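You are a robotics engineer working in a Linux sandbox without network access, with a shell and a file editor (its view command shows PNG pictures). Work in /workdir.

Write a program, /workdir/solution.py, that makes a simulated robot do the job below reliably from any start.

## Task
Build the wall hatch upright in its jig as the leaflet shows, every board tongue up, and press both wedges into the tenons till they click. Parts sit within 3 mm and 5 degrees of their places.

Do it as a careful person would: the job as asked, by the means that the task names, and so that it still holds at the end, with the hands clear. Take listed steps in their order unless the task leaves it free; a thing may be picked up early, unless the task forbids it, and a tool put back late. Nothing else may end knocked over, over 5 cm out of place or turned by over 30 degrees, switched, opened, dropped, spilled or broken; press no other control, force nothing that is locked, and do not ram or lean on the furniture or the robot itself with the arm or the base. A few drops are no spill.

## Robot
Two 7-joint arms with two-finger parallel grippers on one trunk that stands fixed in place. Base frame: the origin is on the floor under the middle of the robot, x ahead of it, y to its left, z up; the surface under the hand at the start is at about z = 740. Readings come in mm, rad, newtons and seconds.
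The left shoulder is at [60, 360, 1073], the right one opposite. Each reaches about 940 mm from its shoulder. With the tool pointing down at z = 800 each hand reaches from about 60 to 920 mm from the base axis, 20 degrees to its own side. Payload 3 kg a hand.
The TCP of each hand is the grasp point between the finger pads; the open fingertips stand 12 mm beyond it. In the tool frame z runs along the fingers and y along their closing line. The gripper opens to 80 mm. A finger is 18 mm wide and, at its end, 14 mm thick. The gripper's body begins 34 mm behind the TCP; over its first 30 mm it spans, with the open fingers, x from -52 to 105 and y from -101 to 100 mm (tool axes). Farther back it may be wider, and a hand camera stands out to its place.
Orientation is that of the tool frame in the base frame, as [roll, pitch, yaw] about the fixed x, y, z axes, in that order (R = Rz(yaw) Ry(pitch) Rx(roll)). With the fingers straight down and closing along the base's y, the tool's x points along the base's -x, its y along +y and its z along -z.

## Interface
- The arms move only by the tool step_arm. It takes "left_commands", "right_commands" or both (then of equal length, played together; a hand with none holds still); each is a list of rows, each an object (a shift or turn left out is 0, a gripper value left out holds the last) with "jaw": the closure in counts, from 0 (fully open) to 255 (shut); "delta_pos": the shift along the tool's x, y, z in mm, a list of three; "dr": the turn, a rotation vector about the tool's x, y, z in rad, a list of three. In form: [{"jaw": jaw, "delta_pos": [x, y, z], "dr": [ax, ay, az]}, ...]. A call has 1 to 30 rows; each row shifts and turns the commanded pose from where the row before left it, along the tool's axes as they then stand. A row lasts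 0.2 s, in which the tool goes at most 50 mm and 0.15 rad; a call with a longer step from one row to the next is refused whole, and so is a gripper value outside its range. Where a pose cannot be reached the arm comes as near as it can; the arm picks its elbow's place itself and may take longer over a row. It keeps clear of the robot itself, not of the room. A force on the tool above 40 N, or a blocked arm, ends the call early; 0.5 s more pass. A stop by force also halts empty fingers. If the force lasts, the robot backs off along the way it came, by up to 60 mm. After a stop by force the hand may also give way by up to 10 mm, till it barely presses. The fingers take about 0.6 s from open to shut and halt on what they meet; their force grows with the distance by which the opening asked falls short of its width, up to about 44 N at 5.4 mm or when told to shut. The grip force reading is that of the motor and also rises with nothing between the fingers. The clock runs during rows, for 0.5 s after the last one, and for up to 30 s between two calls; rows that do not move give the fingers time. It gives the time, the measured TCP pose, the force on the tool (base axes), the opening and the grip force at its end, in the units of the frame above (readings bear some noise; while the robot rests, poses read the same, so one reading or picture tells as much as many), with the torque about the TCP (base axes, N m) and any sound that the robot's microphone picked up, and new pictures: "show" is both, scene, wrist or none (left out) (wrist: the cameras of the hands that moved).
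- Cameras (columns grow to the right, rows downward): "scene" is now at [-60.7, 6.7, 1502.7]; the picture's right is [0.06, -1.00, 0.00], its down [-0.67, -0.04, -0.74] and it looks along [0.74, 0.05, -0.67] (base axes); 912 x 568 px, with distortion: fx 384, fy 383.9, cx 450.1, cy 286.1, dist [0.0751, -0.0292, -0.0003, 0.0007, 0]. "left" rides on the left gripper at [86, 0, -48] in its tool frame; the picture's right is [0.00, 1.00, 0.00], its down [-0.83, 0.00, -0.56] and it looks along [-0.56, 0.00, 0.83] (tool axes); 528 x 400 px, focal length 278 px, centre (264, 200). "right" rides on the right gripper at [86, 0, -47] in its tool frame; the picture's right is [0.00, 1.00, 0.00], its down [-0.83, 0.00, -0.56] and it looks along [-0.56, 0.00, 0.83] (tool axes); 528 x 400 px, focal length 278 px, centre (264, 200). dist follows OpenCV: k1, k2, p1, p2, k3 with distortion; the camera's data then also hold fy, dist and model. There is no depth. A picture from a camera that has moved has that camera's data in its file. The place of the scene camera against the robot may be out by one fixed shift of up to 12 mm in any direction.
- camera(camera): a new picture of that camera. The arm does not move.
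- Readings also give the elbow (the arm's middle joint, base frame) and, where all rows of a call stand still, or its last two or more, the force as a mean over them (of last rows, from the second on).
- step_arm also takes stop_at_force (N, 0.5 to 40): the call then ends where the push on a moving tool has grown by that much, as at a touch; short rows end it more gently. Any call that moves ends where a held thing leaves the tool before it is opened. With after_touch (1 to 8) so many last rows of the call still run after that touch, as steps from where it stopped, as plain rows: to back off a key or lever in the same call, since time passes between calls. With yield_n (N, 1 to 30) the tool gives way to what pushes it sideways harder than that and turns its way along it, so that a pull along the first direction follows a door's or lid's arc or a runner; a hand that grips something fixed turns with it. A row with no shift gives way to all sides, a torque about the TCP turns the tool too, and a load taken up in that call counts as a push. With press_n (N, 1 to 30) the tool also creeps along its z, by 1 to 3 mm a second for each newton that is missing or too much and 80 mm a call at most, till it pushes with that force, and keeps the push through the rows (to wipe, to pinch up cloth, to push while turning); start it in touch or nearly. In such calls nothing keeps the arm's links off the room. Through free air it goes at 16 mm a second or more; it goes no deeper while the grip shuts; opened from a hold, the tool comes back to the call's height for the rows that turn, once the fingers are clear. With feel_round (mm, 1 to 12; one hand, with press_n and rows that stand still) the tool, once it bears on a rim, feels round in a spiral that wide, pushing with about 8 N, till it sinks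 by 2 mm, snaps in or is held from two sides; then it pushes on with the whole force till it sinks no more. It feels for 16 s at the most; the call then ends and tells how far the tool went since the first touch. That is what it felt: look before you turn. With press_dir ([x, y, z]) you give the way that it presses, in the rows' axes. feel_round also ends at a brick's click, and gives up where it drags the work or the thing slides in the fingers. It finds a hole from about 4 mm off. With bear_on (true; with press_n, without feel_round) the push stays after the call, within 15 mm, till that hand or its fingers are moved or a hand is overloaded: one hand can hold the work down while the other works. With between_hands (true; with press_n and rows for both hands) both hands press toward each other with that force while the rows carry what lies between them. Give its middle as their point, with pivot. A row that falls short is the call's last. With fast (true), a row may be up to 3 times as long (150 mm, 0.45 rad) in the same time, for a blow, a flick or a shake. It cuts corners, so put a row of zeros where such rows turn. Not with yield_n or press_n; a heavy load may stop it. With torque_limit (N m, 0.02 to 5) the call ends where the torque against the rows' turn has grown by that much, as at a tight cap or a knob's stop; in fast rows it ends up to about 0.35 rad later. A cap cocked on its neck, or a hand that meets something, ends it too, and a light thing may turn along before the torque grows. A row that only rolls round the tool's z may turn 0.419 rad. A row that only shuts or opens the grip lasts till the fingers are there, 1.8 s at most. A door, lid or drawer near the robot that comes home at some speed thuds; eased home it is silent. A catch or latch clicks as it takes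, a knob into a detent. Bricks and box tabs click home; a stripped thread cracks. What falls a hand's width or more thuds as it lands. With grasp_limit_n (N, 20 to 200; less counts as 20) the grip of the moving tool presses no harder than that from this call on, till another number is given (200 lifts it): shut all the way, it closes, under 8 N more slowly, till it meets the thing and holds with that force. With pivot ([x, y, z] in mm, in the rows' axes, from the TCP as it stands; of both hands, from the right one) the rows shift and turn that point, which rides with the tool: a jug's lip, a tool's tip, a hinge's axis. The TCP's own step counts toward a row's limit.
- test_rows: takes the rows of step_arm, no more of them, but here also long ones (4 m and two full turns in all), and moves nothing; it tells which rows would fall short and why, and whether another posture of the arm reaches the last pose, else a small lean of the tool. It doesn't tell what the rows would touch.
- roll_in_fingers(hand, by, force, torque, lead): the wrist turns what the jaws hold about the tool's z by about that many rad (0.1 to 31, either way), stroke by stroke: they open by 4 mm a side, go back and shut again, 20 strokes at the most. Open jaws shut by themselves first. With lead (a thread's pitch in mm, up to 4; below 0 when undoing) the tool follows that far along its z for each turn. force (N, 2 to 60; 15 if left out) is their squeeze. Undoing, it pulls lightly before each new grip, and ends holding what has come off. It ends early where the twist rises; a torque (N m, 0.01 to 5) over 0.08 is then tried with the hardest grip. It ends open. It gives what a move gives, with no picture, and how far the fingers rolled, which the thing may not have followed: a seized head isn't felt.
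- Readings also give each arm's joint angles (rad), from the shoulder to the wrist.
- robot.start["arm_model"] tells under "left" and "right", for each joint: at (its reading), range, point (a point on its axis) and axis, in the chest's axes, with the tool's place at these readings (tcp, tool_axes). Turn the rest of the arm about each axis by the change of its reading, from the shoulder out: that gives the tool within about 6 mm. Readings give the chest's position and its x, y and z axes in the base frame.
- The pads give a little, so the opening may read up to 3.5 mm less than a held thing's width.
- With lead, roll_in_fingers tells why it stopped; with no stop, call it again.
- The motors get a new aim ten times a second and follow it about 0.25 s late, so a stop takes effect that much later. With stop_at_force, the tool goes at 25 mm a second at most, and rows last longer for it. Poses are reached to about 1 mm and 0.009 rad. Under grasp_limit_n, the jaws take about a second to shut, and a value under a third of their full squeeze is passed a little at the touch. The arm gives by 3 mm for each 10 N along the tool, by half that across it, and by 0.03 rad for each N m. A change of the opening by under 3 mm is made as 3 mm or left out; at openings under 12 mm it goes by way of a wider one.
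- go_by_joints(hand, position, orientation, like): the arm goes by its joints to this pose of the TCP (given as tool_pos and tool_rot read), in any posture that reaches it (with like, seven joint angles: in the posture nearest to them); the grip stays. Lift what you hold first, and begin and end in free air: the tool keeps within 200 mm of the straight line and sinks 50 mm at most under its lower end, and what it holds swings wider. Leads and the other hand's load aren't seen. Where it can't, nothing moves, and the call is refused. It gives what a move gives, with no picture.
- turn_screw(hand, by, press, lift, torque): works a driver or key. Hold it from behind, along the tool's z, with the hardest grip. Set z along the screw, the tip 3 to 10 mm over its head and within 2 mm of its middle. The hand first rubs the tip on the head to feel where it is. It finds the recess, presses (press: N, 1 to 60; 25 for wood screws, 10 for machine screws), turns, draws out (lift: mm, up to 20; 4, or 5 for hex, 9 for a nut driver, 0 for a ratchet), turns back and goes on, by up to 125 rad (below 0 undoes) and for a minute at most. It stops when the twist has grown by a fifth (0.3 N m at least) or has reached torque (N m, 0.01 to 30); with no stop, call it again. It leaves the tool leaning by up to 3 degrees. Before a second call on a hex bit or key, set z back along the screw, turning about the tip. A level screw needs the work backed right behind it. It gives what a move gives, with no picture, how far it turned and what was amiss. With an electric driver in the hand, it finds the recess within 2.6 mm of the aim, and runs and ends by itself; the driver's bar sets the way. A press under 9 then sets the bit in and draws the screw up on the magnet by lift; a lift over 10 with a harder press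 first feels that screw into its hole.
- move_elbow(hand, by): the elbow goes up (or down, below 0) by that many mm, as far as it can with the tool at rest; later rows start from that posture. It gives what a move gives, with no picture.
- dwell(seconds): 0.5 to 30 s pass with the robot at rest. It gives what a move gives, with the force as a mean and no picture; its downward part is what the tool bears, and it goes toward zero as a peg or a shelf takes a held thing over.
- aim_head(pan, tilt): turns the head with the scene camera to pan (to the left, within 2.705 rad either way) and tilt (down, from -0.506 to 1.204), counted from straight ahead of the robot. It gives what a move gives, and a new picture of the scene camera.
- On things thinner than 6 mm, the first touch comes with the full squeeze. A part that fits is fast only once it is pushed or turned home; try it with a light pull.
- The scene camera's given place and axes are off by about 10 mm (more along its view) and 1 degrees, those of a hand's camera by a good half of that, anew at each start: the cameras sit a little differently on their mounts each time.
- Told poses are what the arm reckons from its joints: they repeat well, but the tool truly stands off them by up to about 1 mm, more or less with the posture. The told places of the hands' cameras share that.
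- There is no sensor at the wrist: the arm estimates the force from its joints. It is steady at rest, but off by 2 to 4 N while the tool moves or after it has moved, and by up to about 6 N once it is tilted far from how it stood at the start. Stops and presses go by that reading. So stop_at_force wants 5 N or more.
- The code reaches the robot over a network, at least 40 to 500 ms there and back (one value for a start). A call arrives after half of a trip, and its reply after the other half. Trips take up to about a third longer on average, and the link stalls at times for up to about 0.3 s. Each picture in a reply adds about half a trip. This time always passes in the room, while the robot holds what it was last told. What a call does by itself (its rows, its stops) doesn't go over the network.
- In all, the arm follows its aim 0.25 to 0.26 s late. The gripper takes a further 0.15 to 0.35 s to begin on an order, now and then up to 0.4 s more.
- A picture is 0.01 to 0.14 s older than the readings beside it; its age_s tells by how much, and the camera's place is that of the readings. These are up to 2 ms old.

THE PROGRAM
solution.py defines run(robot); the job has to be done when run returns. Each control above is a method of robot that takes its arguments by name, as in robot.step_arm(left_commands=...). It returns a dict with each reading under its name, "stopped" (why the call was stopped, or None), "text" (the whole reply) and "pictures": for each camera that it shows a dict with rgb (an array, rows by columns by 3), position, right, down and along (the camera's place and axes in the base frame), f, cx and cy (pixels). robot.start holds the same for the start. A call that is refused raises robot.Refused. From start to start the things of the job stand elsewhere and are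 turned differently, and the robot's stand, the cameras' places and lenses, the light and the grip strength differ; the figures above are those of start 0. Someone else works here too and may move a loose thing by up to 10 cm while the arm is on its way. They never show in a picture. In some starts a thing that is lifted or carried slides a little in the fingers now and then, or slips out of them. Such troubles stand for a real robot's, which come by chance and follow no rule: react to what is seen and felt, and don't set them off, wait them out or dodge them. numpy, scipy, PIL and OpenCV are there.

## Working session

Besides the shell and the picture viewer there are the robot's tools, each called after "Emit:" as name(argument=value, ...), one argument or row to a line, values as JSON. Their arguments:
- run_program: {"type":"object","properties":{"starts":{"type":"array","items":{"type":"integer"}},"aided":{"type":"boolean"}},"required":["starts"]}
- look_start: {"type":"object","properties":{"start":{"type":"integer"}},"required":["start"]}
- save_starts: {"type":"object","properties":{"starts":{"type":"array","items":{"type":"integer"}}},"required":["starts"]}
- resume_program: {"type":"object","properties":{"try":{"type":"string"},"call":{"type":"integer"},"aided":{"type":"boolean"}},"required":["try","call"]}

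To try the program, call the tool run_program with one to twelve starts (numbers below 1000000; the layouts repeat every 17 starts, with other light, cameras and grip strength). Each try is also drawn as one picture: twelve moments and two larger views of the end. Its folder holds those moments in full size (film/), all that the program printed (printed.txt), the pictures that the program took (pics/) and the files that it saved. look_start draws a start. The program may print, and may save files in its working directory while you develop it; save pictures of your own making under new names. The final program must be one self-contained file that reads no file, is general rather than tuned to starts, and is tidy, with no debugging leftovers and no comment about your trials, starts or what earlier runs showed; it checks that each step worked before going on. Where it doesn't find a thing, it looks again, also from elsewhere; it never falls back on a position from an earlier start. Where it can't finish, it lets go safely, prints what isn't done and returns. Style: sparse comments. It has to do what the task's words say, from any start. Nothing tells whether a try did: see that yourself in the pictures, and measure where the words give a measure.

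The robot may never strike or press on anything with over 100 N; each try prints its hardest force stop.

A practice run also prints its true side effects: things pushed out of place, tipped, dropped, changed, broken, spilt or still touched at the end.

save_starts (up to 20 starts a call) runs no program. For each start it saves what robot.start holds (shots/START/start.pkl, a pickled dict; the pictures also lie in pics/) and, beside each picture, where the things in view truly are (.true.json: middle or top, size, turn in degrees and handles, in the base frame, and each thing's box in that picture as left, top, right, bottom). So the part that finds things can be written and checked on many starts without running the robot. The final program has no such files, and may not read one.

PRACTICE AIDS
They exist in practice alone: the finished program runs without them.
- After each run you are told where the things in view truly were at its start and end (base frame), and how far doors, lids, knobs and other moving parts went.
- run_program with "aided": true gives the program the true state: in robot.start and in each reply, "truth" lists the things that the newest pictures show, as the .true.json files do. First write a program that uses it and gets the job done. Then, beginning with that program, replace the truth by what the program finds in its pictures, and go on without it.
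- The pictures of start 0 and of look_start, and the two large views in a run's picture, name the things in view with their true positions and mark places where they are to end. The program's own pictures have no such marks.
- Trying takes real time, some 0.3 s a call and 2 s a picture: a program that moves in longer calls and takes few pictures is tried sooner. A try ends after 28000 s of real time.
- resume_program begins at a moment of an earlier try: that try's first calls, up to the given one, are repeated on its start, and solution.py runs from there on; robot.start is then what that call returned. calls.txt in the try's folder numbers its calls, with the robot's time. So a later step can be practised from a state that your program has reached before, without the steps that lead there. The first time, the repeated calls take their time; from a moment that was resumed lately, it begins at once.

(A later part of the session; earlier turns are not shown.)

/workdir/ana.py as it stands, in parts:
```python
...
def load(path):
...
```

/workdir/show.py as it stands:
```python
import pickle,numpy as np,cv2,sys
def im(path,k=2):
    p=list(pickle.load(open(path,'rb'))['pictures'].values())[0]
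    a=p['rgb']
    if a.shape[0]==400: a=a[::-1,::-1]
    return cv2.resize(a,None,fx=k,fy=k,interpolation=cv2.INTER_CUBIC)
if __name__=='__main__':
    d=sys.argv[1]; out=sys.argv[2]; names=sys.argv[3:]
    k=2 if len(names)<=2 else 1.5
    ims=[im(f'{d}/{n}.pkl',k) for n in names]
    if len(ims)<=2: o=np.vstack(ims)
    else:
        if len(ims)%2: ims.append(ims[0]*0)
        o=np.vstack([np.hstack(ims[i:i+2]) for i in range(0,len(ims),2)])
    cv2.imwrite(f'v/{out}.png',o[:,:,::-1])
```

View /workdir/v/leaf.png

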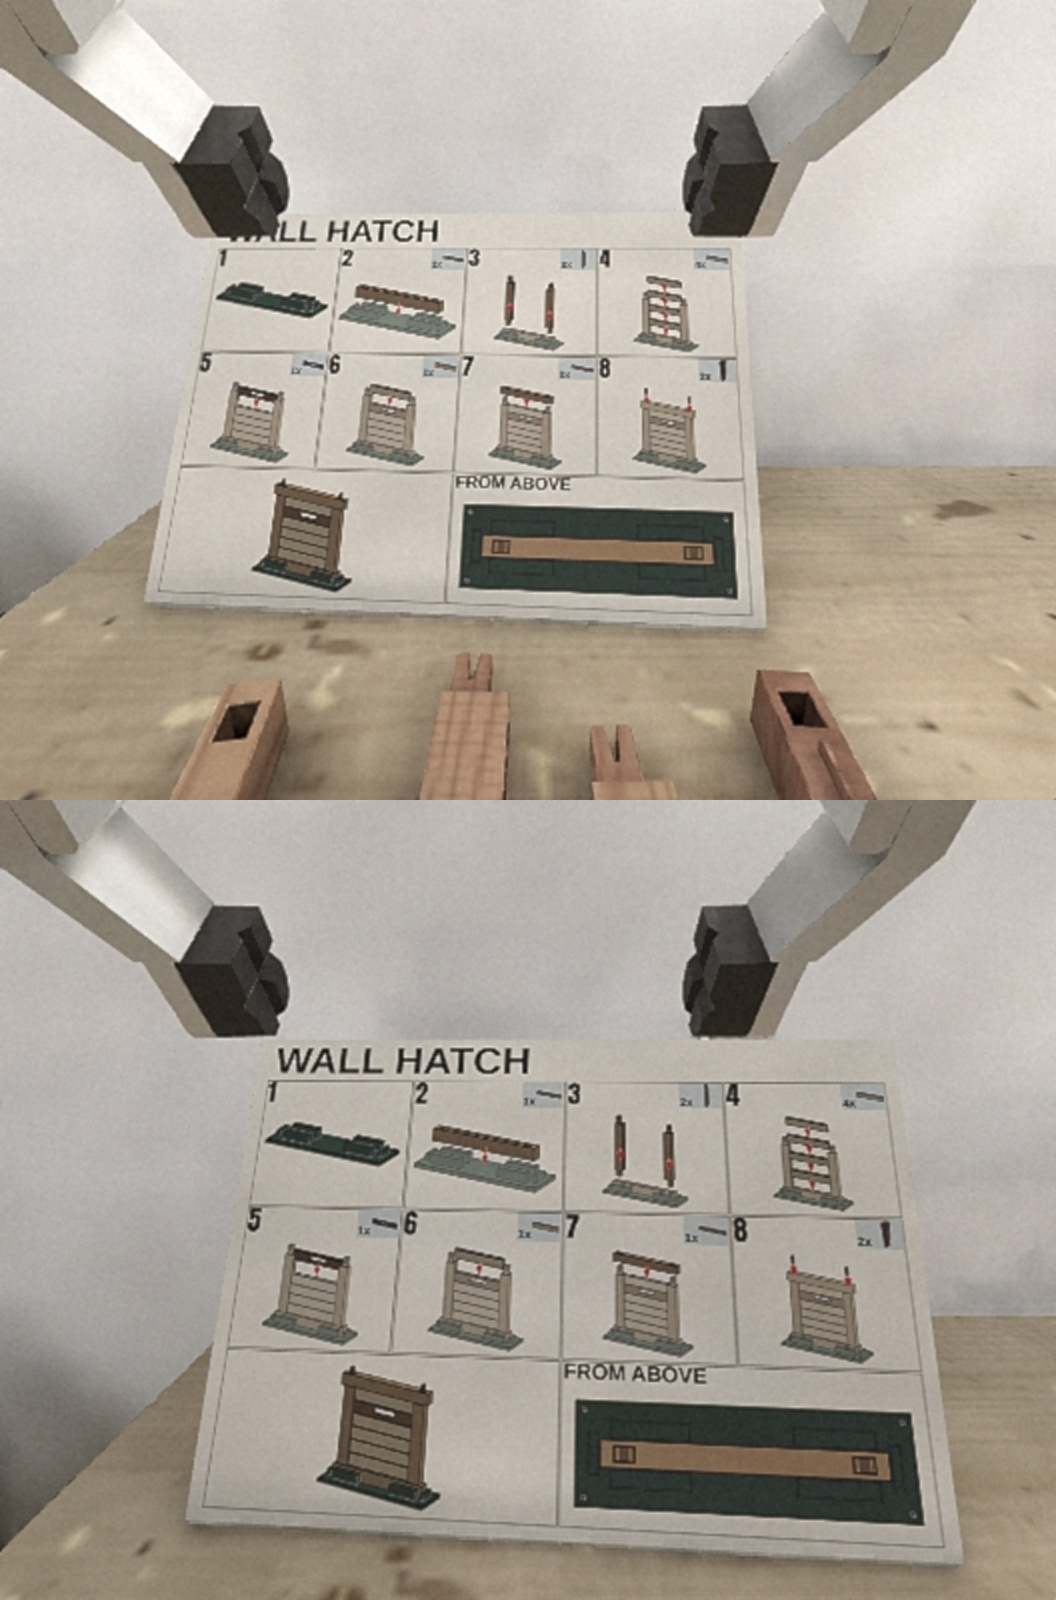

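```bash
cd /workdir && python3 show.py runs/003_start0 a parts0 parts1 jig0 rack0 && python3 - <<'E'
import pickle,json
st=pickle.load(open('shots/0/start.pkl','rb'))
for k,v in st.items():
    if k not in('pictures','text'): print(k,v)
print(st['text'][:1500])
print(open('shots/0/pics/000_scene.true.json').read()[:3000])
E
```

```text
stopped None
clock 0.0
left_tool_pos [587.6, 239.1, 1046.1]
left_tool_rot [-3.142, 0.0, 3.14]
left_wrist_force [0.0, 0.0, 0.0]
left_torque [0.0, 0.0, 0.0]
left_width 80.0
left_finger_force 0.2
left_joint angles [0.143, 0.005, 0.082, 2.128, 0.0, 1.009, 0.225]
left_elbow [142.0, 340.9, 1388.0]
right_tool_pos [569.5, -308.0, 990.6]
right_tool_rot [3.141, 0.001, -3.141]
right_wrist_force [0.0, 0.0, 0.0]
right_torque [0.0, 0.0, 0.0]
right_width 80.0
right_finger_force 0.0
right_joint angles [0.094, -0.003, 0.009, 2.297, 0.0, 0.848, 0.101]
right_elbow [140.9, -352.1, 1389.1]
chest position [-0.0, -0.2, 1073.1]
chest axes [[1.0, -0.0004, 0.0], [0.0004, 1.0, 0.0], [0.0, 0.0, 1.0]]
head pan, tilt [0.065, 0.738]
arm_model {'left': {'at': [0.14364, 0.00611, 0.08116, 2.12808, -0.00052, 1.00828, 0.22445], 'range': [[-2.86234, 2.86234], [-1.72788, 1.72788], [-2.86234, 2.86234], [0.10472, 3.03687], [-2.86234, 2.86234], [-0.57596, 3.12414], [-3.64774, 2.07694]], 'point': [[60.0, 360.0, 0.0], [60.0, 360.0, 0.0], [61.9, 359.7, 316.0], [142.3, 341.3, 315.5], [501.8, 259.1, 180.2], [501.8, 259.1, 180.2], [587.4, 239.5, 73.1]], 'axis': [[0.0, 0.0, -1.0], [0.1431, 0.9897, 0.0], [-0.006, 0.0009, -1.0], [0.2229, 0.9748, -0.0005], [-0.8241, 0.1887, 0.534], [0.2232, 0.9748, 0.0], [0.0008, -0.0002, 1.0]], 'slides': [False, False, False, False, False, False, False], 'tcp': [587.4, 239.5, -26.9], 'tool_axes': [[-1.0, 0.0007, 0.0008], [0.0007, 1.0, 0.0002], [-0.0008,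 0.0002, -1.0]]}, 'right': {'at': [0.09442, -0.00384, 0.00785, 2.29616, -0.00017, 0.84736, 0.10158], 'range': [[-2.86234, 2.86234], [-1.72788, 1.72788], [-2.86234, 2.86234], [0.10472, 3.03687], [-2.86234, 2.86234], [-0.57596, 3.12414], [-3.64774, 2.07694]], 'point': [[60.0, -360.0, 0.0], [60.0, -360.0, 0.0], [58.8, -360.1, 316.0], [140.9, -351.7, 316.3], [481.9, -316.7, 124.6], [481.9, -316.7, 124.6], [569.6, -307.7, 17.7]], 'axis': [[0.0, 0.0, 1.0], [-0.0942, 0.9956, 0.0], [-0.0037, -0.0004, 1.0], [-0.102, 0.9948, 0.0], [0.7468, 0.0766, -0.6606], [-0.1021, 0.9948, -0.0001], [0.0017, 0.0001, -1.0]], 'slides': [False, False, False, False, False, False, False], 'tcp': [569.8, -307.7, -82.3], 'tool_axes': [[-1.0, -0.0007, -0.0017], [-0.0007, 1.0, 0.0001], [0.0017, 0.0001, -1.0]]}}
clock: 0.0
left_tool_pos: [587.6, 239.1, 1046.1]
left_tool_rot: [-3.142, 0.0, 3.14]
left_wrist_force: [0.0, 0.0, 0.0]
left_torque: [0.0, 0.0, 0.0]
left_width: 80.0
left_finger_force: 0.2
left_joint angles: [0.143, 0.005, 0.082, 2.128, 0.0, 1.009, 0.225]
left_elbow: [142.0, 340.9, 1388.0]
right_tool_pos: [569.5, -308.0, 990.6]
right_tool_rot: [3.141, 0.001, -3.141]
right_wrist_force: [0.0, 0.0, 0.0]
right_torque: [0.0, 0.0, 0.0]
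right_width: 80.0
right_finger_force: 0.0
right_joint angles: [0.094, -0.003, 0.009, 2.297, 0.0, 0.848, 0.101]
right_elbow: [140.9, -352.1, 1389.1]
chest position: [-0.0, -0.2, 1073.1]
chest axes: [[1.0, -0.0004, 0.0], [0.0004, 1.0, 0.0], [0.0, 0.0, 1.0]]
head pan, tilt: [0.065, 0.738]
{"time_s": 0.0, "things": [{"name": "tongued rail", "centre": [807.0, 203.0, 760.0], "size": [280.0, 26.0, 40.0], "yaw": -5.0, "tilt": 0, "foot_top_z": [740.0, 779.0], "box": [384, 235, 416, 303]}, {"name": "grooved rail", "centre": [801.0, 440.0, 757.0], "size": [280.0, 26.0, 34.0], "yaw": 8.0, "tilt": 0, "foot_top_z": [740.0, 774.0], "box": [306, 232, 335, 300]}, {"name": "grooved stile", "centre": [786.0, 277.0, 753.0], "size": [34.0, 26.0, 281.0], "yaw": -89.0, "tilt": 90, "foot_top_z": [740.0, 766.0], "box": [360, 241, 389, 306]}, {"name": "grooved stile", "centre": [835.0, 350.0, 753.0], "size": [34.0, 26.0, 281.0], "yaw": -91.0, "tilt": 90, "foot_top_z": [740.0, 766.0], "box": [337, 231, 369, 292]}, {"name": "pale hatch board", "centre": [645.0, -305.0, 769.0], "size": [204.0, 12.0, 42.0], "yaw": -90.0, "tilt": 0, "foot_top_z": [748.0, 789.0], "box": [544, 305, 630, 323]}, {"name": "pale hatch board", "centre": [695.0, -305.0, 769.0], "size": [204.0, 12.0, 42.0], "yaw": -90.0, "tilt": 0, "foot_top_z": [748.0, 789.0], "box": [543, 292, 625, 309]}, {"name": "pale hatch board", "centre": [795.0, -305.0, 769.0], "size": [204.0, 12.0, 42.0], "yaw": -90.0, "tilt": 0, "foot_top_z": [748.0, 789.0], "box": [539, 268, 615, 283]}, {"name": "pale hatch board", "centre": [845.0, -305.0, 769.0], "size": [204.0, 12.0, 42.0], "yaw": -90.0, "tilt": 0, "foot_top_z": [748.0, 789.0], "box": [537, 257, 611, 272]}, {"name": "slotted hatch board", "centre": [745.0, -305.0, 769.0], "size": [204.0, 12.0, 42.0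], "yaw": -90.0, "tilt": 0, "foot_top_z": [748.0, 789.0], "box": [540, 280, 620, 296]}, {"name": "pale hatch board", "centre": [895.0, -305.0, 769.0], "size": [204.0, 12.0, 42.0], "yaw": -90.0, "tilt": 0, "foot_top_z": [748.0, 789.0], "box": [536, 247, 607, 261]}, {"name": "tenon wedge", "centre": [660.0, 25.0, 765.0], "size": [8.0, 13.0, 38.0], "yaw": -90.0, "tilt": 0, "foot_top_z": [746.0, 784.0], "box": [457, 296, 460, 307]}, {"name": "tenon wedge", "centre": [660.0, -25.0, 765.0], "size": [8.0, 13.0, 38.0], "yaw": -90.0, "tilt": 0, "foot_top_z": [746.0, 784.0], "box": [476, 297, 479, 307]}]}
```

View /workdir/v/a.png

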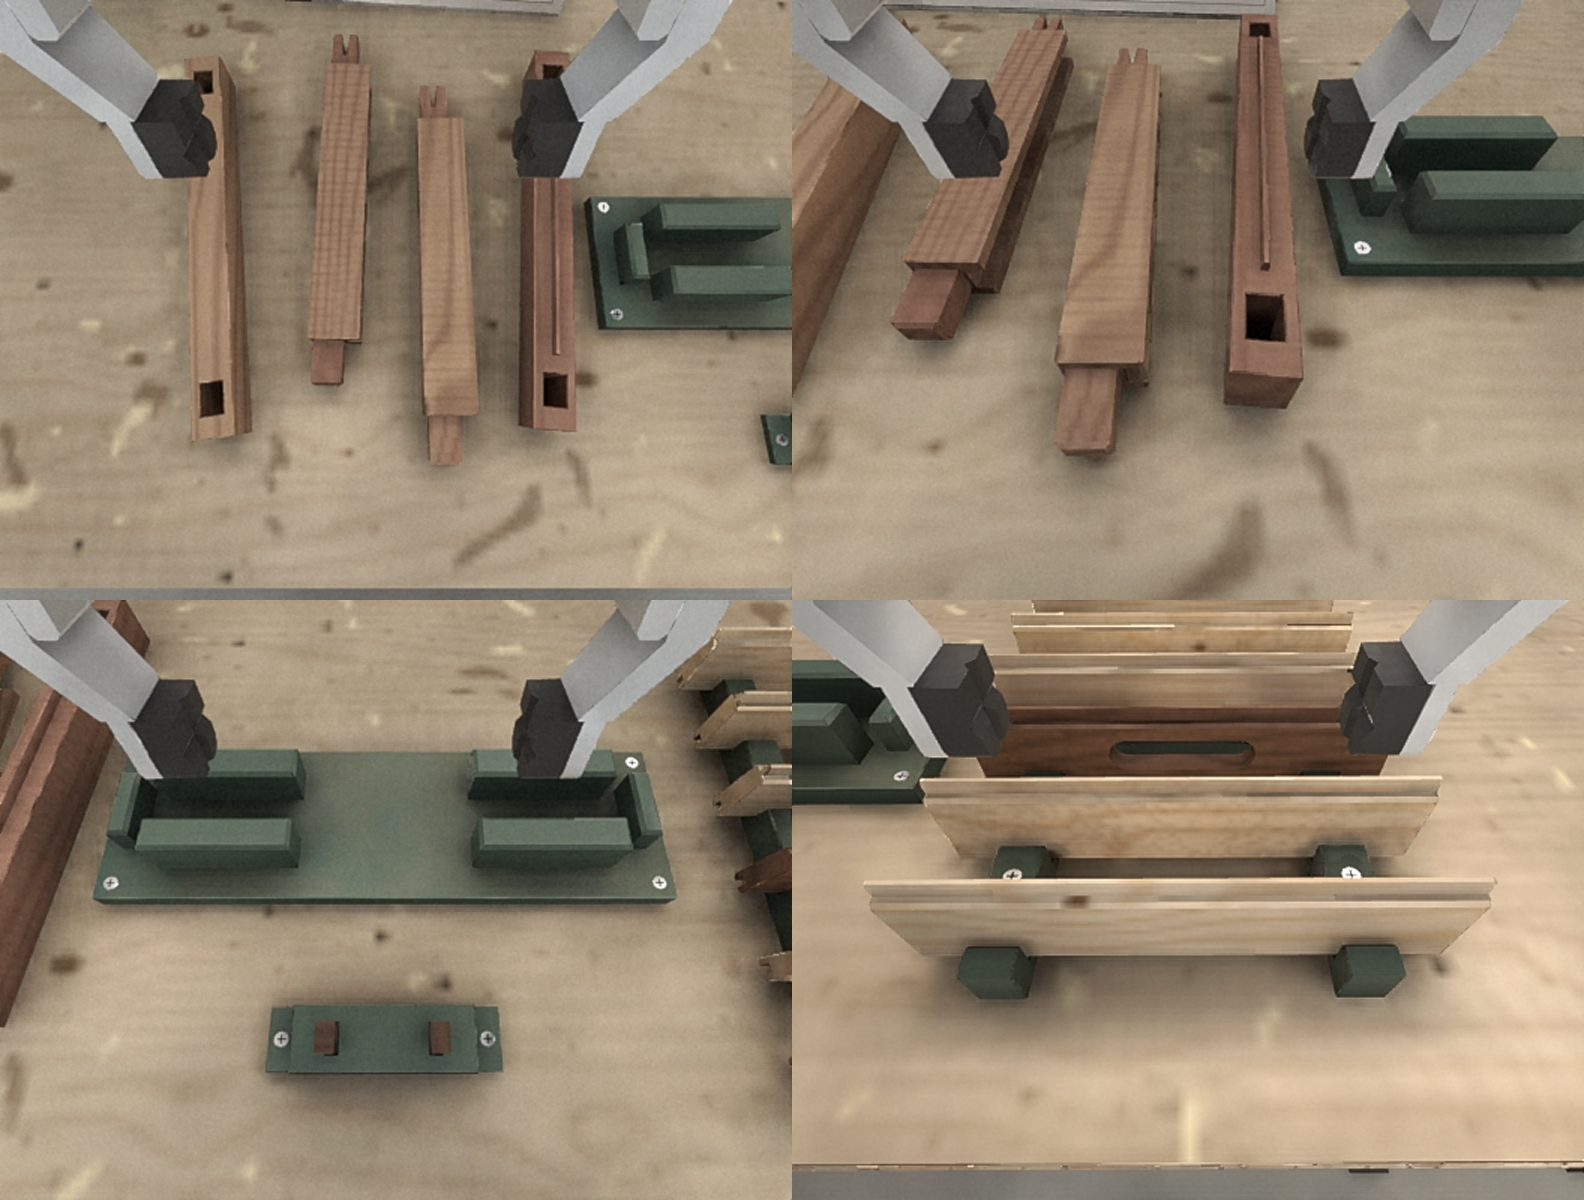

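```bash
cd /workdir && cat > lib2.py <<'E'
import numpy as np, cv2, pickle
from scipy.spatial.transform import Rotation as Rot
np.set_printoptions(precision=2, suppress=True, linewidth=220)
def shift(x=0, y=0, z=0):
    T = np.eye(4); T[:3, 3] = x, y, z
    return T
def turn(axis, deg):
    T = np.eye(4); T[:3, :3] = Rot.from_euler(axis, deg, degrees=True).as_matrix()
    return T
def rx(a): return turn('x', a)
def ry(a): return turn('y', a)
def rz(a): return turn('z', a)
inv = np.linalg.inv
DOWN = np.diag([-1.0, 1, -1, 1])
def counts(mm): return int(round(255 * (1 - mm / 80)))
def up(d): return shift(0, 0, d)
class Arm:
    def __init__(s, bot, h):
        s.b, s.h = bot, h
        s.aim = s.pose
    def get(s, k): return s.b.last[s.h + '_' + k]
    @property
    def pose(s):
        T = shift(*s.get('tool_pos')); T[:3, :3] = Rot.from_euler('xyz', s.get('tool_rot')).as_matrix()
        return T
    def rows(s, way, v=40, w=0.13):
        out = []
        for A, B in zip(way, way[1:]):
            rv = Rot.from_matrix(A[:3, :3].T @ B[:3, :3]).as_rotvec(); d = B[:3, 3] - A[:3, 3]
            n = int(max(1, np.ceil(np.linalg.norm(d) / v), np.ceil(np.linalg.norm(rv) / w)))
            for i in range(n):
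                Ri = A[:3, :3] @ Rot.from_rotvec(rv * i / n).as_matrix()
                out.append({'delta_pos': (Ri.T @ d / n).tolist(), 'dr': (rv / n).tolist()})
        return out
    def extra(s):
        return {k: v for k, v in s.b.last.items() if k not in s.b.keys and k != 'truth' and 'allow' not in k}
    def tell(s, T):
        P = s.pose
        print(s.b.n, s.h[0], P[:3, 3], 'err', (P - T)[:3, 3], Rot.from_matrix(P[:3, :3] @ T[:3, :3].T).as_rotvec(degrees=True), 'F', s.get('wrist_force'), 'T', s.get('torque'), 'w', s.get('width'), 'J', np.array(s.get('joint angles')), s.b.last['stopped'] or '', s.extra() or '')
    def step(s, rows, **kw):
        s.b.last = s.b.r.step_arm(**{s.h + '_commands': rows}, **kw); s.b.n += 1
    def go(s, *way, v=40, w=0.13, jaw=None, **kw):
        rows = s.rows([s.aim, *way], v, w)
        if jaw is not None: rows[0]['jaw'] = counts(jaw)
        for i in range(0, len(rows), 30):
            s.step(rows[i:i + 30], **kw)
            if s.b.last['stopped']: break
        bad = s.b.last['stopped'] or any('reach' in k for k in s.extra())
        s.aim = s.pose if bad else way[-1]
        s.tell(way[-1])
        return not bad
    def joints(s, T, like=None):
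        kw = {} if like is None else {'like': list(like)}
        s.b.last = s.b.r.go_by_joints(hand=s.h, position=T[:3, 3].tolist(), orientation=Rot.from_matrix(T[:3, :3]).as_euler('xyz').tolist(), **kw); s.b.n += 1
        s.aim = T; s.tell(T)
    def by(s, x, y, z, **kw): return s.go(shift(x, y, z) @ s.aim, **kw)
    def grip(s, mm, **kw):
        s.step([{'jaw': counts(mm)}], **kw)
        print(s.b.n, s.h[0], 'grip', s.get('width'), s.get('finger_force'), s.get('wrist_force'), s.extra() or '')
class Bot:
    def __init__(s, robot):
        s.r = robot; s.last = robot.start; s.n = 0
        s.keys = {'stopped', 'clock', 'text', 'pictures', 'chest position', 'chest axes', 'head pan, tilt', 'arm_model'} | {h + '_' + k for h in ('left', 'right') for k in ('tool_pos', 'tool_rot', 'wrist_force', 'torque', 'width', 'finger_force', 'joint angles', 'elbow')}
        s.L, s.R = Arm(s, 'left'), Arm(s, 'right')
    def snap(s, cam, name):
        r = dict(s.last); r.update(s.r.camera(camera=cam)); s.n += 1
        pickle.dump(r, open(name + '.pkl', 'wb'))
        return r
    def truth(s, *keys, name=None):
        r = s.snap('scene', name or 'tmp')
        for t in r.get('truth', []):
            if any(k in t['name'] for k in keys): print('   truth', t)
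LYING = np.array([[0, 0, 1., 0], [0, -1, 0, 0], [1, 0, 0, 0], [0, 0, 0, 1]])
JIG = shift(785, 0, 752)
SIDE = np.array([[0, 0, -1., 0], [0, 1, 0, 0], [1, 0, 0, 0], [0, 0, 0, 1]])
E
cat > exp5.py <<'E'
def run(robot):
    b = Bot(robot); L, R = b.L, b.R
    T = shift(785, -25, 1000) @ rx(10) @ rz(-90) @ DOWN
    R.go(T)
    print(b.last['text'])
    for i in range(3): R.by(0, 0, 0)
    for i in range(14): R.by(0, 0, -0.4)
    for i in range(8): R.by(0.3, 0, 0)
    for i in range(8): R.by(0, 0.3, 0)
    for i in range(3):
        R.by(0, 0, 20); R.by(0, 0, -20)
    for i in range(3):
        R.by(0, 0, 20, stop_at_force=15); R.by(0, 0, -20, stop_at_force=15)
    R.joints(T); print(b.last['text'])
    R.joints(T)
    R.joints(up(-5) @ T)
    for y in (-10, -20, -30, -40):
        for a in (0, 5, 10):
            print(y, a, robot.test_rows(right_commands=R.rows([R.aim, shift(785, y, 815) @ rx(a) @ rz(-90) @ DOWN]))['text'][:300])
E
cat lib2.py exp5.py > solution.py
```

```text
(no output)
```

Emit:
run_program(
  starts=[0],
  aided=true,
)

```text
start 0: the program ran to its end; ended at 60 s after 61 calls; force stops 0; side effects: none; picture: runs/007_start0/film.png
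truly, at the start (base frame, mm): tongued rail middle [807.0, 203.0, 760.0], turned -5.0 degrees; grooved rail middle [801.0, 440.0, 757.0], turned 8.0 degrees; grooved stile middle [786.0, 277.0, 753.0], turned -89.0 degrees; grooved stile middle [835.0, 350.0, 753.0], turned -91.0 degrees; pale hatch board middle [645.0, -305.0, 769.0], turned -90.0 degrees; pale hatch board middle [695.0, -305.0, 769.0], turned -90.0 degrees; pale hatch board middle [795.0, -305.0, 769.0], turned -90.0 degrees; pale hatch board middle [845.0, -305.0, 769.0], turned -90.0 degrees; slotted hatch board middle [745.0, -305.0, 769.0], turned -90.0 degrees; pale hatch board middle [895.0, -305.0, 769.0], turned -90.0 degrees; tenon wedge middle [660.0, 25.0, 765.0], turned -90.0 degrees; tenon wedge middle [660.0, -25.0, 765.0], turned -90.0 degrees
truly, at the end (base frame, mm): tongued rail middle [807.0, 203.0, 760.0], turned -5.0 degrees; grooved rail middle [801.0, 440.0, 757.0], turned 8.0 degrees; grooved stile middle [786.0, 277.0, 753.0], turned -89.0 degrees; grooved stile middle [835.0, 350.0, 753.0], turned -91.0 degrees; pale hatch board middle [645.0, -305.0, 769.0], turned -90.0 degrees; pale hatch board middle [695.0, -305.0, 769.0], turned -90.0 degrees; pale hatch board middle [795.0, -305.0, 769.0], turned -90.0 degrees; pale hatch board middle [845.0, -305.0, 769.0], turned -90.0 degrees; slotted hatch board middle [745.0, -305.0, 769.0], turned -90.0 degrees; pale hatch board middle [895.0, -305.0, 769.0], turned -90.0 degrees; tenon wedge middle [660.0, 25.0, 765.0], turned -90.0 degrees; tenon wedge middle [660.0, -25.0, 765.0], turned -90.0 degrees
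9 -0.09 -0.  ] F [-0.3, -0.3, -1.5] T [0.0, 0.0, -0.07] w 80.0 J [ 0.41  0.97 -0.02  0.73  0.18  1.37  1.93]  
42 r [787.5 -22.3 993.5] err [ 0.1  0.3 -0.9] [-0.09 -0.09 -0.  ] F [0.8, -0.3, -1.1] T [0.05, 0.06, 0.03] w 80.0 J [ 0.41  0.97 -0.02  0.8   0.18  1.31  1.93]  
43 r [ 787.5  -22.9 1013.5] err [ 0.1 -0.3 -0.9] [-0.09 -0.09 -0.  ] F [0.4, -0.1, -1.4] T [0.08, 0.06, -0.15] w 80.0 J [ 0.41  0.97 -0.02  0.73  0.18  1.37  1.93]  
44 r [787.2 -22.7 993.8] err [-0.2 -0.1 -0.6] [-0.09 -0.09 -0.  ] F [-1.0, -0.5, -0.4] T [0.03, -0.1, -0.01] w 80.0 J [ 0.41  0.96 -0.03  0.8   0.19  1.31  1.92]  
45 r [ 787.2  -22.6 1014. ] err [-0.2 -0.  -0.4] [-0.09 -0.09 -0.  ] F [-0.8, -0.2, -1.5] T [0.02, -0.12, -0.12] w 80.0 J [ 0.41  0.97 -0.03  0.73  0.18  1.37  1.93]  
46 r [787.5 -22.7 994.5] err [ 0.1 -0.1  0.1] [-0.09 -0.09 -0.  ] F [-1.1, -1.5, -0.6] T [0.19, -0.02, -0.04] w 80.0 J [ 0.41  0.97 -0.03  0.79  0.19  1.32  1.93]  
47 r [785.  -24.9 999.7] err [ 0.   0.1 -0.3] [-0.2   0.09  0.2 ] F [0.2, -1.2, -1.0] T [0.24, -0.03, -0.02] w 80.0 J [ 0.69  1.04 -0.69  0.78  0.76  1.42  1.77]  
clock: 54.1
left_tool_pos: [587.5, 239.4, 1046.1]
left_tool_rot: [-3.142, -0.002, 3.14]
left_wrist_force: [-2.6, 1.4, 0.4]
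left_torque: [-0.07, -0.38, 0.12]
left_width: 80.0
left_finger_force: 0.0
left_joint angles: [0.143, 0.005, 0.082, 2.128, 0.0, 1.009, 0.223]
left_elbow: [142.3, 341.0, 1387.9]
right_tool_pos: [785.0, -24.9, 999.7]
right_tool_rot: [-3.14, -0.171, 1.574]
right_wrist_force: [0.2, -1.2, -1.0]
right_torque: [0.24, -0.03, -0.02]
right_width: 80.0
right_finger_force: 0.1
right_joint angles: [0.688, 1.044, -0.688, 0.784, 0.756, 1.421, 1.766]
right_elbow: [329.0, -206.9, 1176.9]
chest position: [0.1, -0.2, 1073.1]
chest axes: [[1.0, 0.0, -0.0001], [0.0, 1.0, 0.0], [0.0001, 0.0, 1.0]]
head pan, tilt: [0.065, 0.738]
48 r [785.  -25.  999.8] err [ 0.   0.  -0.2] [-0.2   0.09  0.08] F [-0.1, -0.9, -1.0] T [0.21, -0.05, -0.02] w 80.0 J [ 0.69  1.04 -0.69  0.78  0.75  1.42  1.77]  
49 r [785.4 -24.9 995.1] err [0.4 0.1 0.1] [-0.2  -0.02  0.18] F [0.0, -1.2, 0.2] T [0.16, -0.01, 0.04] w 80.0 J [ 0.69  1.04 -0.69  0.8   0.75  1.41  1.76]  
-10 0 every row is in reach
-10 5 every row is in reach
-10 10 every row is in reach
-20 0 every row is in reach
-20 5 every row is in reach
-20 10 every row is in reach
-30 0 every row is in reach
-30 5 every row is in reach
-30 10 every row is in reach
-40 0 every row is in reach
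-40 5 every row is in reach
-40 10 every row is in reach
```

```bash
cd /workdir && grep -E '^[0-9]+ r' runs/007_start0/printed.txt | cut -c1-150
```

```text
1 r [ 785.2  -24.2 1001.4] err [0.2 0.8 1.4] [-0.2  -0.09 -0.23] F [0.6, -0.4, 0.6] T [0.12, -0.02, 0.0] w 80.0 J [ 0.41  0.94 -0.03  0.82  0.18  1.32
2 r [ 785.6  -24.8 1000.2] err [0.6 0.2 0.2] [-0.09 -0.09 -0.  ] F [0.7, -0.2, -0.6] T [0.14, 0.0, -0.04] w 80.0 J [ 0.41  0.94 -0.02  0.82  0.18  1.3
3 r [ 785.6  -24.8 1000.3] err [0.6 0.2 0.3] [-0.09 -0.09 -0.  ] F [0.6, -0.2, -0.5] T [0.13, 0.0, -0.03] w 80.0 J [ 0.41  0.94 -0.02  0.82  0.18  1.3
4 r [ 785.6  -24.8 1000.2] err [0.6 0.2 0.2] [-0.09 -0.09 -0.  ] F [0.4, -0.2, -0.6] T [0.14, -0.03, -0.04] w 80.0 J [ 0.41  0.94 -0.02  0.82  0.18  1
5 r [785.5 -24.8 999.2] err [ 0.5  0.2 -0.4] [-0.09 -0.09 -0.  ] F [0.8, -0.1, -0.2] T [0.11, 0.03, -0.04] w 80.0 J [ 0.41  0.94 -0.02  0.82  0.18  1.
6 r [785.5 -24.8 999.3] err [0.5 0.2 0.1] [-0.09 -0.09 -0.  ] F [0.9, -0.2, -0.1] T [0.11, 0.04, -0.04] w 80.0 J [ 0.41  0.94 -0.02  0.82  0.18  1.31 
7 r [785.5 -24.8 999.2] err [0.5 0.2 0.4] [-0.09 -0.09 -0.  ] F [0.5, -0.2, -0.2] T [0.12, 0.0, -0.04] w 80.0 J [ 0.41  0.94 -0.02  0.82  0.18  1.31  
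8 r [785.6 -24.8 998.3] err [ 0.6  0.2 -0.1] [-0.09 -0.09 -0.  ] F [0.7, -0.2, 0.0] T [0.08, 0.02, -0.03] w 80.0 J [ 0.41  0.94 -0.02  0.83  0.18  1.3
9 r [785.7 -24.8 998.4] err [0.7 0.2 0.4] [-0.09 -0.09 -0.  ] F [0.7, -0.2, -0.1] T [0.09, 0.02, -0.03] w 80.0 J [ 0.41  0.94 -0.02  0.83  0.18  1.31 
10 r [785.5 -24.7 997.1] err [ 0.5  0.3 -0.5] [-0.09 -0.09 -0.  ] F [0.8, 0.0, -0.2] T [0.06, 0.06, 0.0] w 80.0 J [ 0.41  0.94 -0.02  0.83  0.18  1.31
11 r [785.6 -24.7 997.2] err [ 0.6  0.3 -0. ] [-0.09 -0.09 -0.  ] F [0.9, -0.4, -0.2] T [0.1, 0.08, 0.0] w 80.0 J [ 0.41  0.94 -0.02  0.83  0.18  1.31
12 r [785.6 -24.7 997.2] err [0.6 0.3 0.4] [-0.09 -0.09 -0.  ] F [0.9, -0.4, -0.1] T [0.1, 0.08, -0.01] w 80.0 J [ 0.41  0.94 -0.02  0.83  0.18  1.31 
13 r [785.6 -24.8 996. ] err [ 0.6  0.2 -0.4] [-0.09 -0.09 -0.  ] F [1.0, -0.2, -0.4] T [0.09, 0.1, -0.02] w 80.0 J [ 0.41  0.94 -0.02  0.83  0.18  1.
14 r [785.6 -24.8 996.1] err [0.6 0.2 0.1] [-0.09 -0.09 -0.  ] F [1.2, -0.1, -0.1] T [0.06, 0.12, -0.01] w 80.0 J [ 0.41  0.94 -0.02  0.83  0.18  1.3 
15 r [785.6 -25.  995.3] err [ 0.6  0.  -0.3] [-0.09 -0.09 -0.  ] F [1.1, -0.1, 0.3] T [0.04, 0.13, 0.0] w 80.0 J [ 0.41  0.94 -0.02  0.83  0.18  1.3 
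16 r [785.7 -25.  995.4] err [0.7 0.  0.2] [-0.09 -0.09 -0.  ] F [1.0, -0.4, 0.2] T [0.06, 0.11, 0.0] w 80.0 J [ 0.41  0.94 -0.02  0.83  0.18  1.3   1
17 r [785.7 -25.  995.4] err [0.7 0.  0.6] [-0.09 -0.09 -0.  ] F [1.0, -0.2, 0.2] T [0.04, 0.11, 0.0] w 80.0 J [ 0.41  0.94 -0.02  0.83  0.18  1.3   1
18 r [785.6 -24.9 994.2] err [ 0.6  0.1 -0.2] [-0.09 -0.09 -0.  ] F [1.2, -0.4, 0.2] T [0.05, 0.13, -0.01] w 80.0 J [ 0.41  0.94 -0.02  0.84  0.18  1.
19 r [785.7 -24.9 994.3] err [ 0.4  0.1 -0.1] [-0.09 -0.09 -0.  ] F [1.3, -0.8, 0.2] T [0.09, 0.15, -0.01] w 80.0 J [ 0.41  0.94 -0.02  0.84  0.18  1.
20 r [785.7 -24.9 994.2] err [ 0.1  0.1 -0.2] [-0.09 -0.09 -0.  ] F [1.1, -0.6, 0.0] T [0.06, 0.14, 0.0] w 80.0 J [ 0.41  0.94 -0.02  0.84  0.18  1.3 
21 r [785.6 -24.9 994.2] err [-0.3  0.1 -0.2] [-0.09 -0.09 -0.  ] F [1.3, -0.5, 0.0] T [0.06, 0.15, 0.0] w 80.0 J [ 0.41  0.94 -0.02  0.84  0.18  1.3 
22 r [786.6 -24.9 994.3] err [ 0.4  0.1 -0.1] [-0.09 -0.09 -0.  ] F [1.2, -0.4, -0.6] T [0.08, 0.1, -0.01] w 80.0 J [ 0.41  0.95 -0.02  0.82  0.18  1.
23 r [786.4 -24.8 994.1] err [-0.1  0.2 -0.3] [-0.09 -0.09 -0.  ] F [1.0, -0.7, -0.3] T [0.1, 0.09, -0.01] w 80.0 J [ 0.41  0.95 -0.02  0.82  0.18  1.
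24 r [786.4 -24.8 994.1] err [-0.4  0.2 -0.3] [-0.09 -0.09 -0.  ] F [1.0, -0.5, -0.2] T [0.08, 0.1, -0.01] w 80.0 J [ 0.41  0.95 -0.02  0.82  0.18  1.
25 r [787.5 -24.8 993.9] err [ 0.4  0.2 -0.5] [-0.09 -0.09 -0.  ] F [0.7, -0.6, -0.7] T [0.1, 0.03, -0.04] w 80.0 J [ 0.41  0.96 -0.02  0.81  0.18  1.
26 r [787.4 -24.7 994.1] err [ 0.   0.3 -0.3] [-0.09 -0.09 -0.  ] F [0.5, -0.7, -0.3] T [0.1, 0.01, -0.04] w 80.0 J [ 0.41  0.96 -0.02  0.81  0.18  1.
27 r [787.4 -24.7 994. ] err [ 0.   0.  -0.4] [-0.09 -0.09 -0.  ] F [0.8, -0.9, -0.4] T [0.13, 0.05, -0.03] w 80.0 J [ 0.41  0.96 -0.02  0.81  0.18  1
28 r [787.4 -24.7 994. ] err [ 0.  -0.3 -0.4] [-0.09 -0.09 -0.  ] F [0.5, -0.9, -0.6] T [0.13, 0.01, -0.04] w 80.0 J [ 0.41  0.96 -0.02  0.81  0.18  1
29 r [787.4 -24.7 994. ] err [ 0.  -0.6 -0.4] [-0.09 -0.09 -0.  ] F [0.8, -0.6, -0.4] T [0.1, 0.04, -0.04] w 80.0 J [ 0.41  0.96 -0.02  0.81  0.18  1.
30 r [787.6 -23.6 994.2] err [ 0.2  0.2 -0.2] [-0.09 -0.09 -0.  ] F [0.7, -0.7, -0.5] T [0.12, 0.03, -0.05] w 80.0 J [ 0.41  0.96 -0.02  0.8   0.18  1
31 r [787.7 -23.7 994.3] err [ 0.3 -0.2 -0.1] [-0.09 -0.09 -0.  ] F [0.7, -1.0, -0.5] T [0.14, 0.04, -0.04] w 80.0 J [ 0.41  0.96 -0.02  0.8   0.18  1
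32 r [787.6 -23.7 994.3] err [ 0.2 -0.5 -0.1] [-0.09 -0.09 -0.  ] F [0.8, -1.0, -0.5] T [0.15, 0.04, -0.05] w 80.0 J [ 0.41  0.96 -0.02  0.8   0.18  1
33 r [787.4 -22.7 994. ] err [ 0.   0.2 -0.4] [-0.09 -0.09 -0.  ] F [0.8, -1.1, -0.3] T [0.13, 0.0, -0.05] w 80.0 J [ 0.41  0.96 -0.02  0.8   0.18  1.
34 r [787.4 -22.8 994.1] err [ 0.  -0.2 -0.3] [-0.09 -0.09 -0.  ] F [0.8, -1.1, -0.6] T [0.14, 0.01, -0.05] w 80.0 J [ 0.41  0.96 -0.02  0.8   0.18  1
35 r [ 787.7  -22.8 1013.5] err [ 0.3 -0.2 -0.9] [-0.09 -0.09 -0.  ] F [0.7, -0.7, -1.3] T [0.05, 0.02, 0.0] w 80.0 J [ 0.41  0.98 -0.02  0.73  0.18  
36 r [787.4 -22.8 994.7] err [ 0.  -0.2  0.3] [-0.09 -0.09 -0.  ] F [0.0, -0.8, 0.3] T [0.16, 0.01, -0.06] w 80.0 J [ 0.41  0.96 -0.02  0.8   0.18  1.
37 r [ 787.7  -22.6 1013.2] err [ 0.3 -0.  -1.2] [-0.09 -0.09 -0.  ] F [0.6, 0.1, -0.5] T [0.04, 0.05, -0.09] w 80.0 J [ 0.41  0.98 -0.02  0.73  0.18 
38 r [787.5 -22.6 994.2] err [ 0.1 -0.  -0.2] [-0.09 -0.09 -0.  ] F [0.2, 0.1, -0.5] T [0.07, -0.01, -0.01] w 80.0 J [ 0.41  0.96 -0.02  0.8   0.18  1
39 r [ 787.3  -22.5 1013.5] err [-0.1  0.1 -0.9] [-0.09 -0.09 -0.  ] F [-0.6, -0.3, -1.8] T [0.11, -0.13, 0.0] w 80.0 J [ 0.41  0.97 -0.02  0.73  0.18
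40 r [787.  -22.8 994.4] err [-0.4 -0.2 -0. ] [-0.09 -0.09 -0.  ] F [-1.1, -0.8, -1.0] T [0.1, -0.03, -0.08] w 80.0 J [ 0.41  0.96 -0.02  0.8   0.18  
41 r [ 787.3  -22.6 1013.5] err [-0.1 -0.  -0.9] [-0.09 -0.09 -0.  ] F [-0.3, -0.3, -1.5] T [0.0, 0.0, -0.07] w 80.0 J [ 0.41  0.97 -0.02  0.73  0.18 
42 r [787.5 -22.3 993.5] err [ 0.1  0.3 -0.9] [-0.09 -0.09 -0.  ] F [0.8, -0.3, -1.1] T [0.05, 0.06, 0.03] w 80.0 J [ 0.41  0.97 -0.02  0.8   0.18  1.
43 r [ 787.5  -22.9 1013.5] err [ 0.1 -0.3 -0.9] [-0.09 -0.09 -0.  ] F [0.4, -0.1, -1.4] T [0.08, 0.06, -0.15] w 80.0 J [ 0.41  0.97 -0.02  0.73  0.18
44 r [787.2 -22.7 993.8] err [-0.2 -0.1 -0.6] [-0.09 -0.09 -0.  ] F [-1.0, -0.5, -0.4] T [0.03, -0.1, -0.01] w 80.0 J [ 0.41  0.96 -0.03  0.8   0.19  
45 r [ 787.2  -22.6 1014. ] err [-0.2 -0.  -0.4] [-0.09 -0.09 -0.  ] F [-0.8, -0.2, -1.5] T [0.02, -0.12, -0.12] w 80.0 J [ 0.41  0.97 -0.03  0.73  0.
46 r [787.5 -22.7 994.5] err [ 0.1 -0.1  0.1] [-0.09 -0.09 -0.  ] F [-1.1, -1.5, -0.6] T [0.19, -0.02, -0.04] w 80.0 J [ 0.41  0.97 -0.03  0.79  0.19 
47 r [785.  -24.9 999.7] err [ 0.   0.1 -0.3] [-0.2   0.09  0.2 ] F [0.2, -1.2, -1.0] T [0.24, -0.03, -0.02] w 80.0 J [ 0.69  1.04 -0.69  0.78  0.76  
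48 r [785.  -25.  999.8] err [ 0.   0.  -0.2] [-0.2   0.09  0.08] F [-0.1, -0.9, -1.0] T [0.21, -0.05, -0.02] w 80.0 J [ 0.69  1.04 -0.69  0.78  0.75 
49 r [785.4 -24.9 995.1] err [0.4 0.1 0.1] [-0.2  -0.02  0.18] F [0.0, -1.2, 0.2] T [0.16, -0.01, 0.04] w 80.0 J [ 0.69  1.04 -0.69  0.8   0.75  1.41 
```

```bash
cd /workdir && python3 - <<'E'
import re
s=open('lib2.py').read()
s=s.replace("rows = s.rows([s.aim, *way], v, w)\n","rows = s.rows([s.aim, *way], v, w) + [{}]\n")
open('lib2.py','w').write(s)
E
cat > exp6.py <<'E'
def things(robot):
    th = {}
    for t in robot.start['truth']: th.setdefault(t['name'], []).append(t)
    return th
def rail_in(b, th):
    L, R = b.L, b.R
    R.go(shift(450, -450, 1030) @ DOWN)
    t = th['tongued rail'][0]
    T = shift(*t['centre'][:2], 740) @ rz(t['yaw'] + 90)
    G = up(24) @ rx(-20) @ rz(90) @ DOWN
    L.go(shift(620, 250, 1000) @ rz(-90) @ DOWN, shift(650, 250, 950) @ rz(-180) @ DOWN, up(50) @ T @ G, jaw=40)
    L.go(T @ G, v=20, stop_at_force=15)
    L.grip(0)
    L.by(0, 0, 60, v=20)
    S = JIG @ G
    L.go(*[shift(700, 170, 815) @ rz(a) @ G for a in (90, 180, 270, 360)], up(45) @ S, up(28) @ S)
    L.go(up(-3) @ S, stop_at_force=18)
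    L.grip(45)
    L.by(0, 0, 70)
    b.truth('tongued')
    L.go(shift(700, 200, 900) @ DOWN, shift(700, 200, 900) @ rz(-90) @ DOWN, shift(700, 250, 900) @ rz(-180) @ DOWN)
def pick_stile(b, t, z):
    L = b.L
    T = shift(*t['centre']) @ rz(t['yaw'] + 90) @ LYING @ up(-110.5)
    G = shift(2.5, 0, z) @ SIDE
    L.go(up(50) @ T @ G, jaw=42)
    L.go(T @ G, v=20, stop_at_force=15)
    L.grip(0)
    L.by(0, 0, 60, v=20)
    return G
def pitched(x, y, z, yaw, pitch): return shift(x, y, z) @ rz(yaw) @ ry(-pitch) @ rz(180) @ DOWN
def left_stile(b, t):
    L = b.L
    G = pick_stile(b, t, 100)
    S = JIG @ shift(0, 112, 34) @ rz(180) @ G
    L.go(pitched(740, 200, 900, 0, 0), pitched(740, 140, 940, 15, 30))
    L.go(pitched(750, 112, 950, 15, 60))
    L.go(pitched(760, 112, 950, 10, 90))
    L.go(up(50) @ S, up(34) @ S)
    L.go(up(-3) @ S, stop_at_force=15)
    L.grip(60)
    L.by(-70, 0, 0)
    b.truth('stile')
    L.go(pitched(690, 112, 920, 15, 60))
    L.go(pitched(660, 140, 940, 15, 30))
    L.go(pitched(650, 200, 940, 0, 0), pitched(700, 300, 900, 0, 0))
def right_stile(b, t):
    L, R = b.L, b.R
    G = pick_stile(b, t, 100)
    L.go(pitched(720, 330, 900, 0, 0), pitched(620, 330, 900, -45, 0), pitched(580, 200, 900, -90, 30), pitched(580, 30, 900, -90, 60))
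    H = L.aim @ inv(G)
    G2 = up(232) @ shift(0, -4, 0) @ rz(90) @ DOWN
    print(H @ G2)
    R.go(shift(520, -300, 1100) @ rz(90) @ DOWN, shift(560, -150, 1100) @ rz(180) @ DOWN, H @ up(50) @ G2, jaw=40)
    b.snap('right', 'h0'); b.snap('scene', 's0')
    R.go(H @ G2, v=20, stop_at_force=15)
    R.grip(0)
    L.grip(60)
    L.go(L.aim @ up(-60), pitched(560, 200, 950, -90, 30), pitched(600, 300, 950, -90, 0))
    S = JIG @ shift(0, -112, 34) @ G2
    R.go(shift(600, -100, 1070) @ rz(180) @ DOWN, shift(700, -116, 1070) @ rz(135) @ DOWN, up(50) @ S, up(34) @ S)
    b.snap('right', 'h1'); b.truth('stile', name='s1')
    R.go(up(-3) @ S, stop_at_force=15)
    R.grip(40)
    R.by(0, 0, 45)
    b.truth('stile')
def board(b, t, k):
    R = b.R
    G = shift(0, -25, 27) @ rx(5 if k < 3 else 12) @ rz(-90) @ DOWN
    T = shift(*t['centre'][:2], 748)
    R.go(up(45) @ T @ G, jaw=30)
    R.go(T @ G, v=20, stop_at_force=15)
    R.grip(0)
    R.by(0, 0, 50, v=20)
    S = JIG @ up(34 + 36 * k) @ G
    top = JIG @ up(251) @ G
    R.go(shift(0, -305, 50) @ top, shift(0, -100, 50) @ top, up(45) @ top, up(4) @ top)
    b.snap('right', 'b%d' % k)
    R.go(up(-15) @ top, stop_at_force=12)
    R.go(up(-3) @ S, stop_at_force=15)
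    R.grip(30)
    R.go(up(55) @ top)
    b.truth('board', 'stile', name='sb%d' % k)
    R.go(shift(0, -305, 55) @ top)
def run(robot):
    b = Bot(robot); L, R = b.L, b.R
    th = things(robot)
    rail_in(b, th)
    s = sorted(th['grooved stile'], key=lambda t: t['centre'][0])
    left_stile(b, s[0])
    right_stile(b, s[1])
    R.go(shift(700, -305, 1070) @ DOWN, shift(700, -330, 950) @ rz(-90) @ DOWN)
    p = sorted(th['pale hatch board'], key=lambda t: t['centre'][0])
    for k, t in enumerate(p[:4] + th['slotted hatch board'] + p[4:]):
        board(b, t, k)
        if k == 1: break
E
cat lib2.py exp6.py > solution.py
```

```text
(no output)
```

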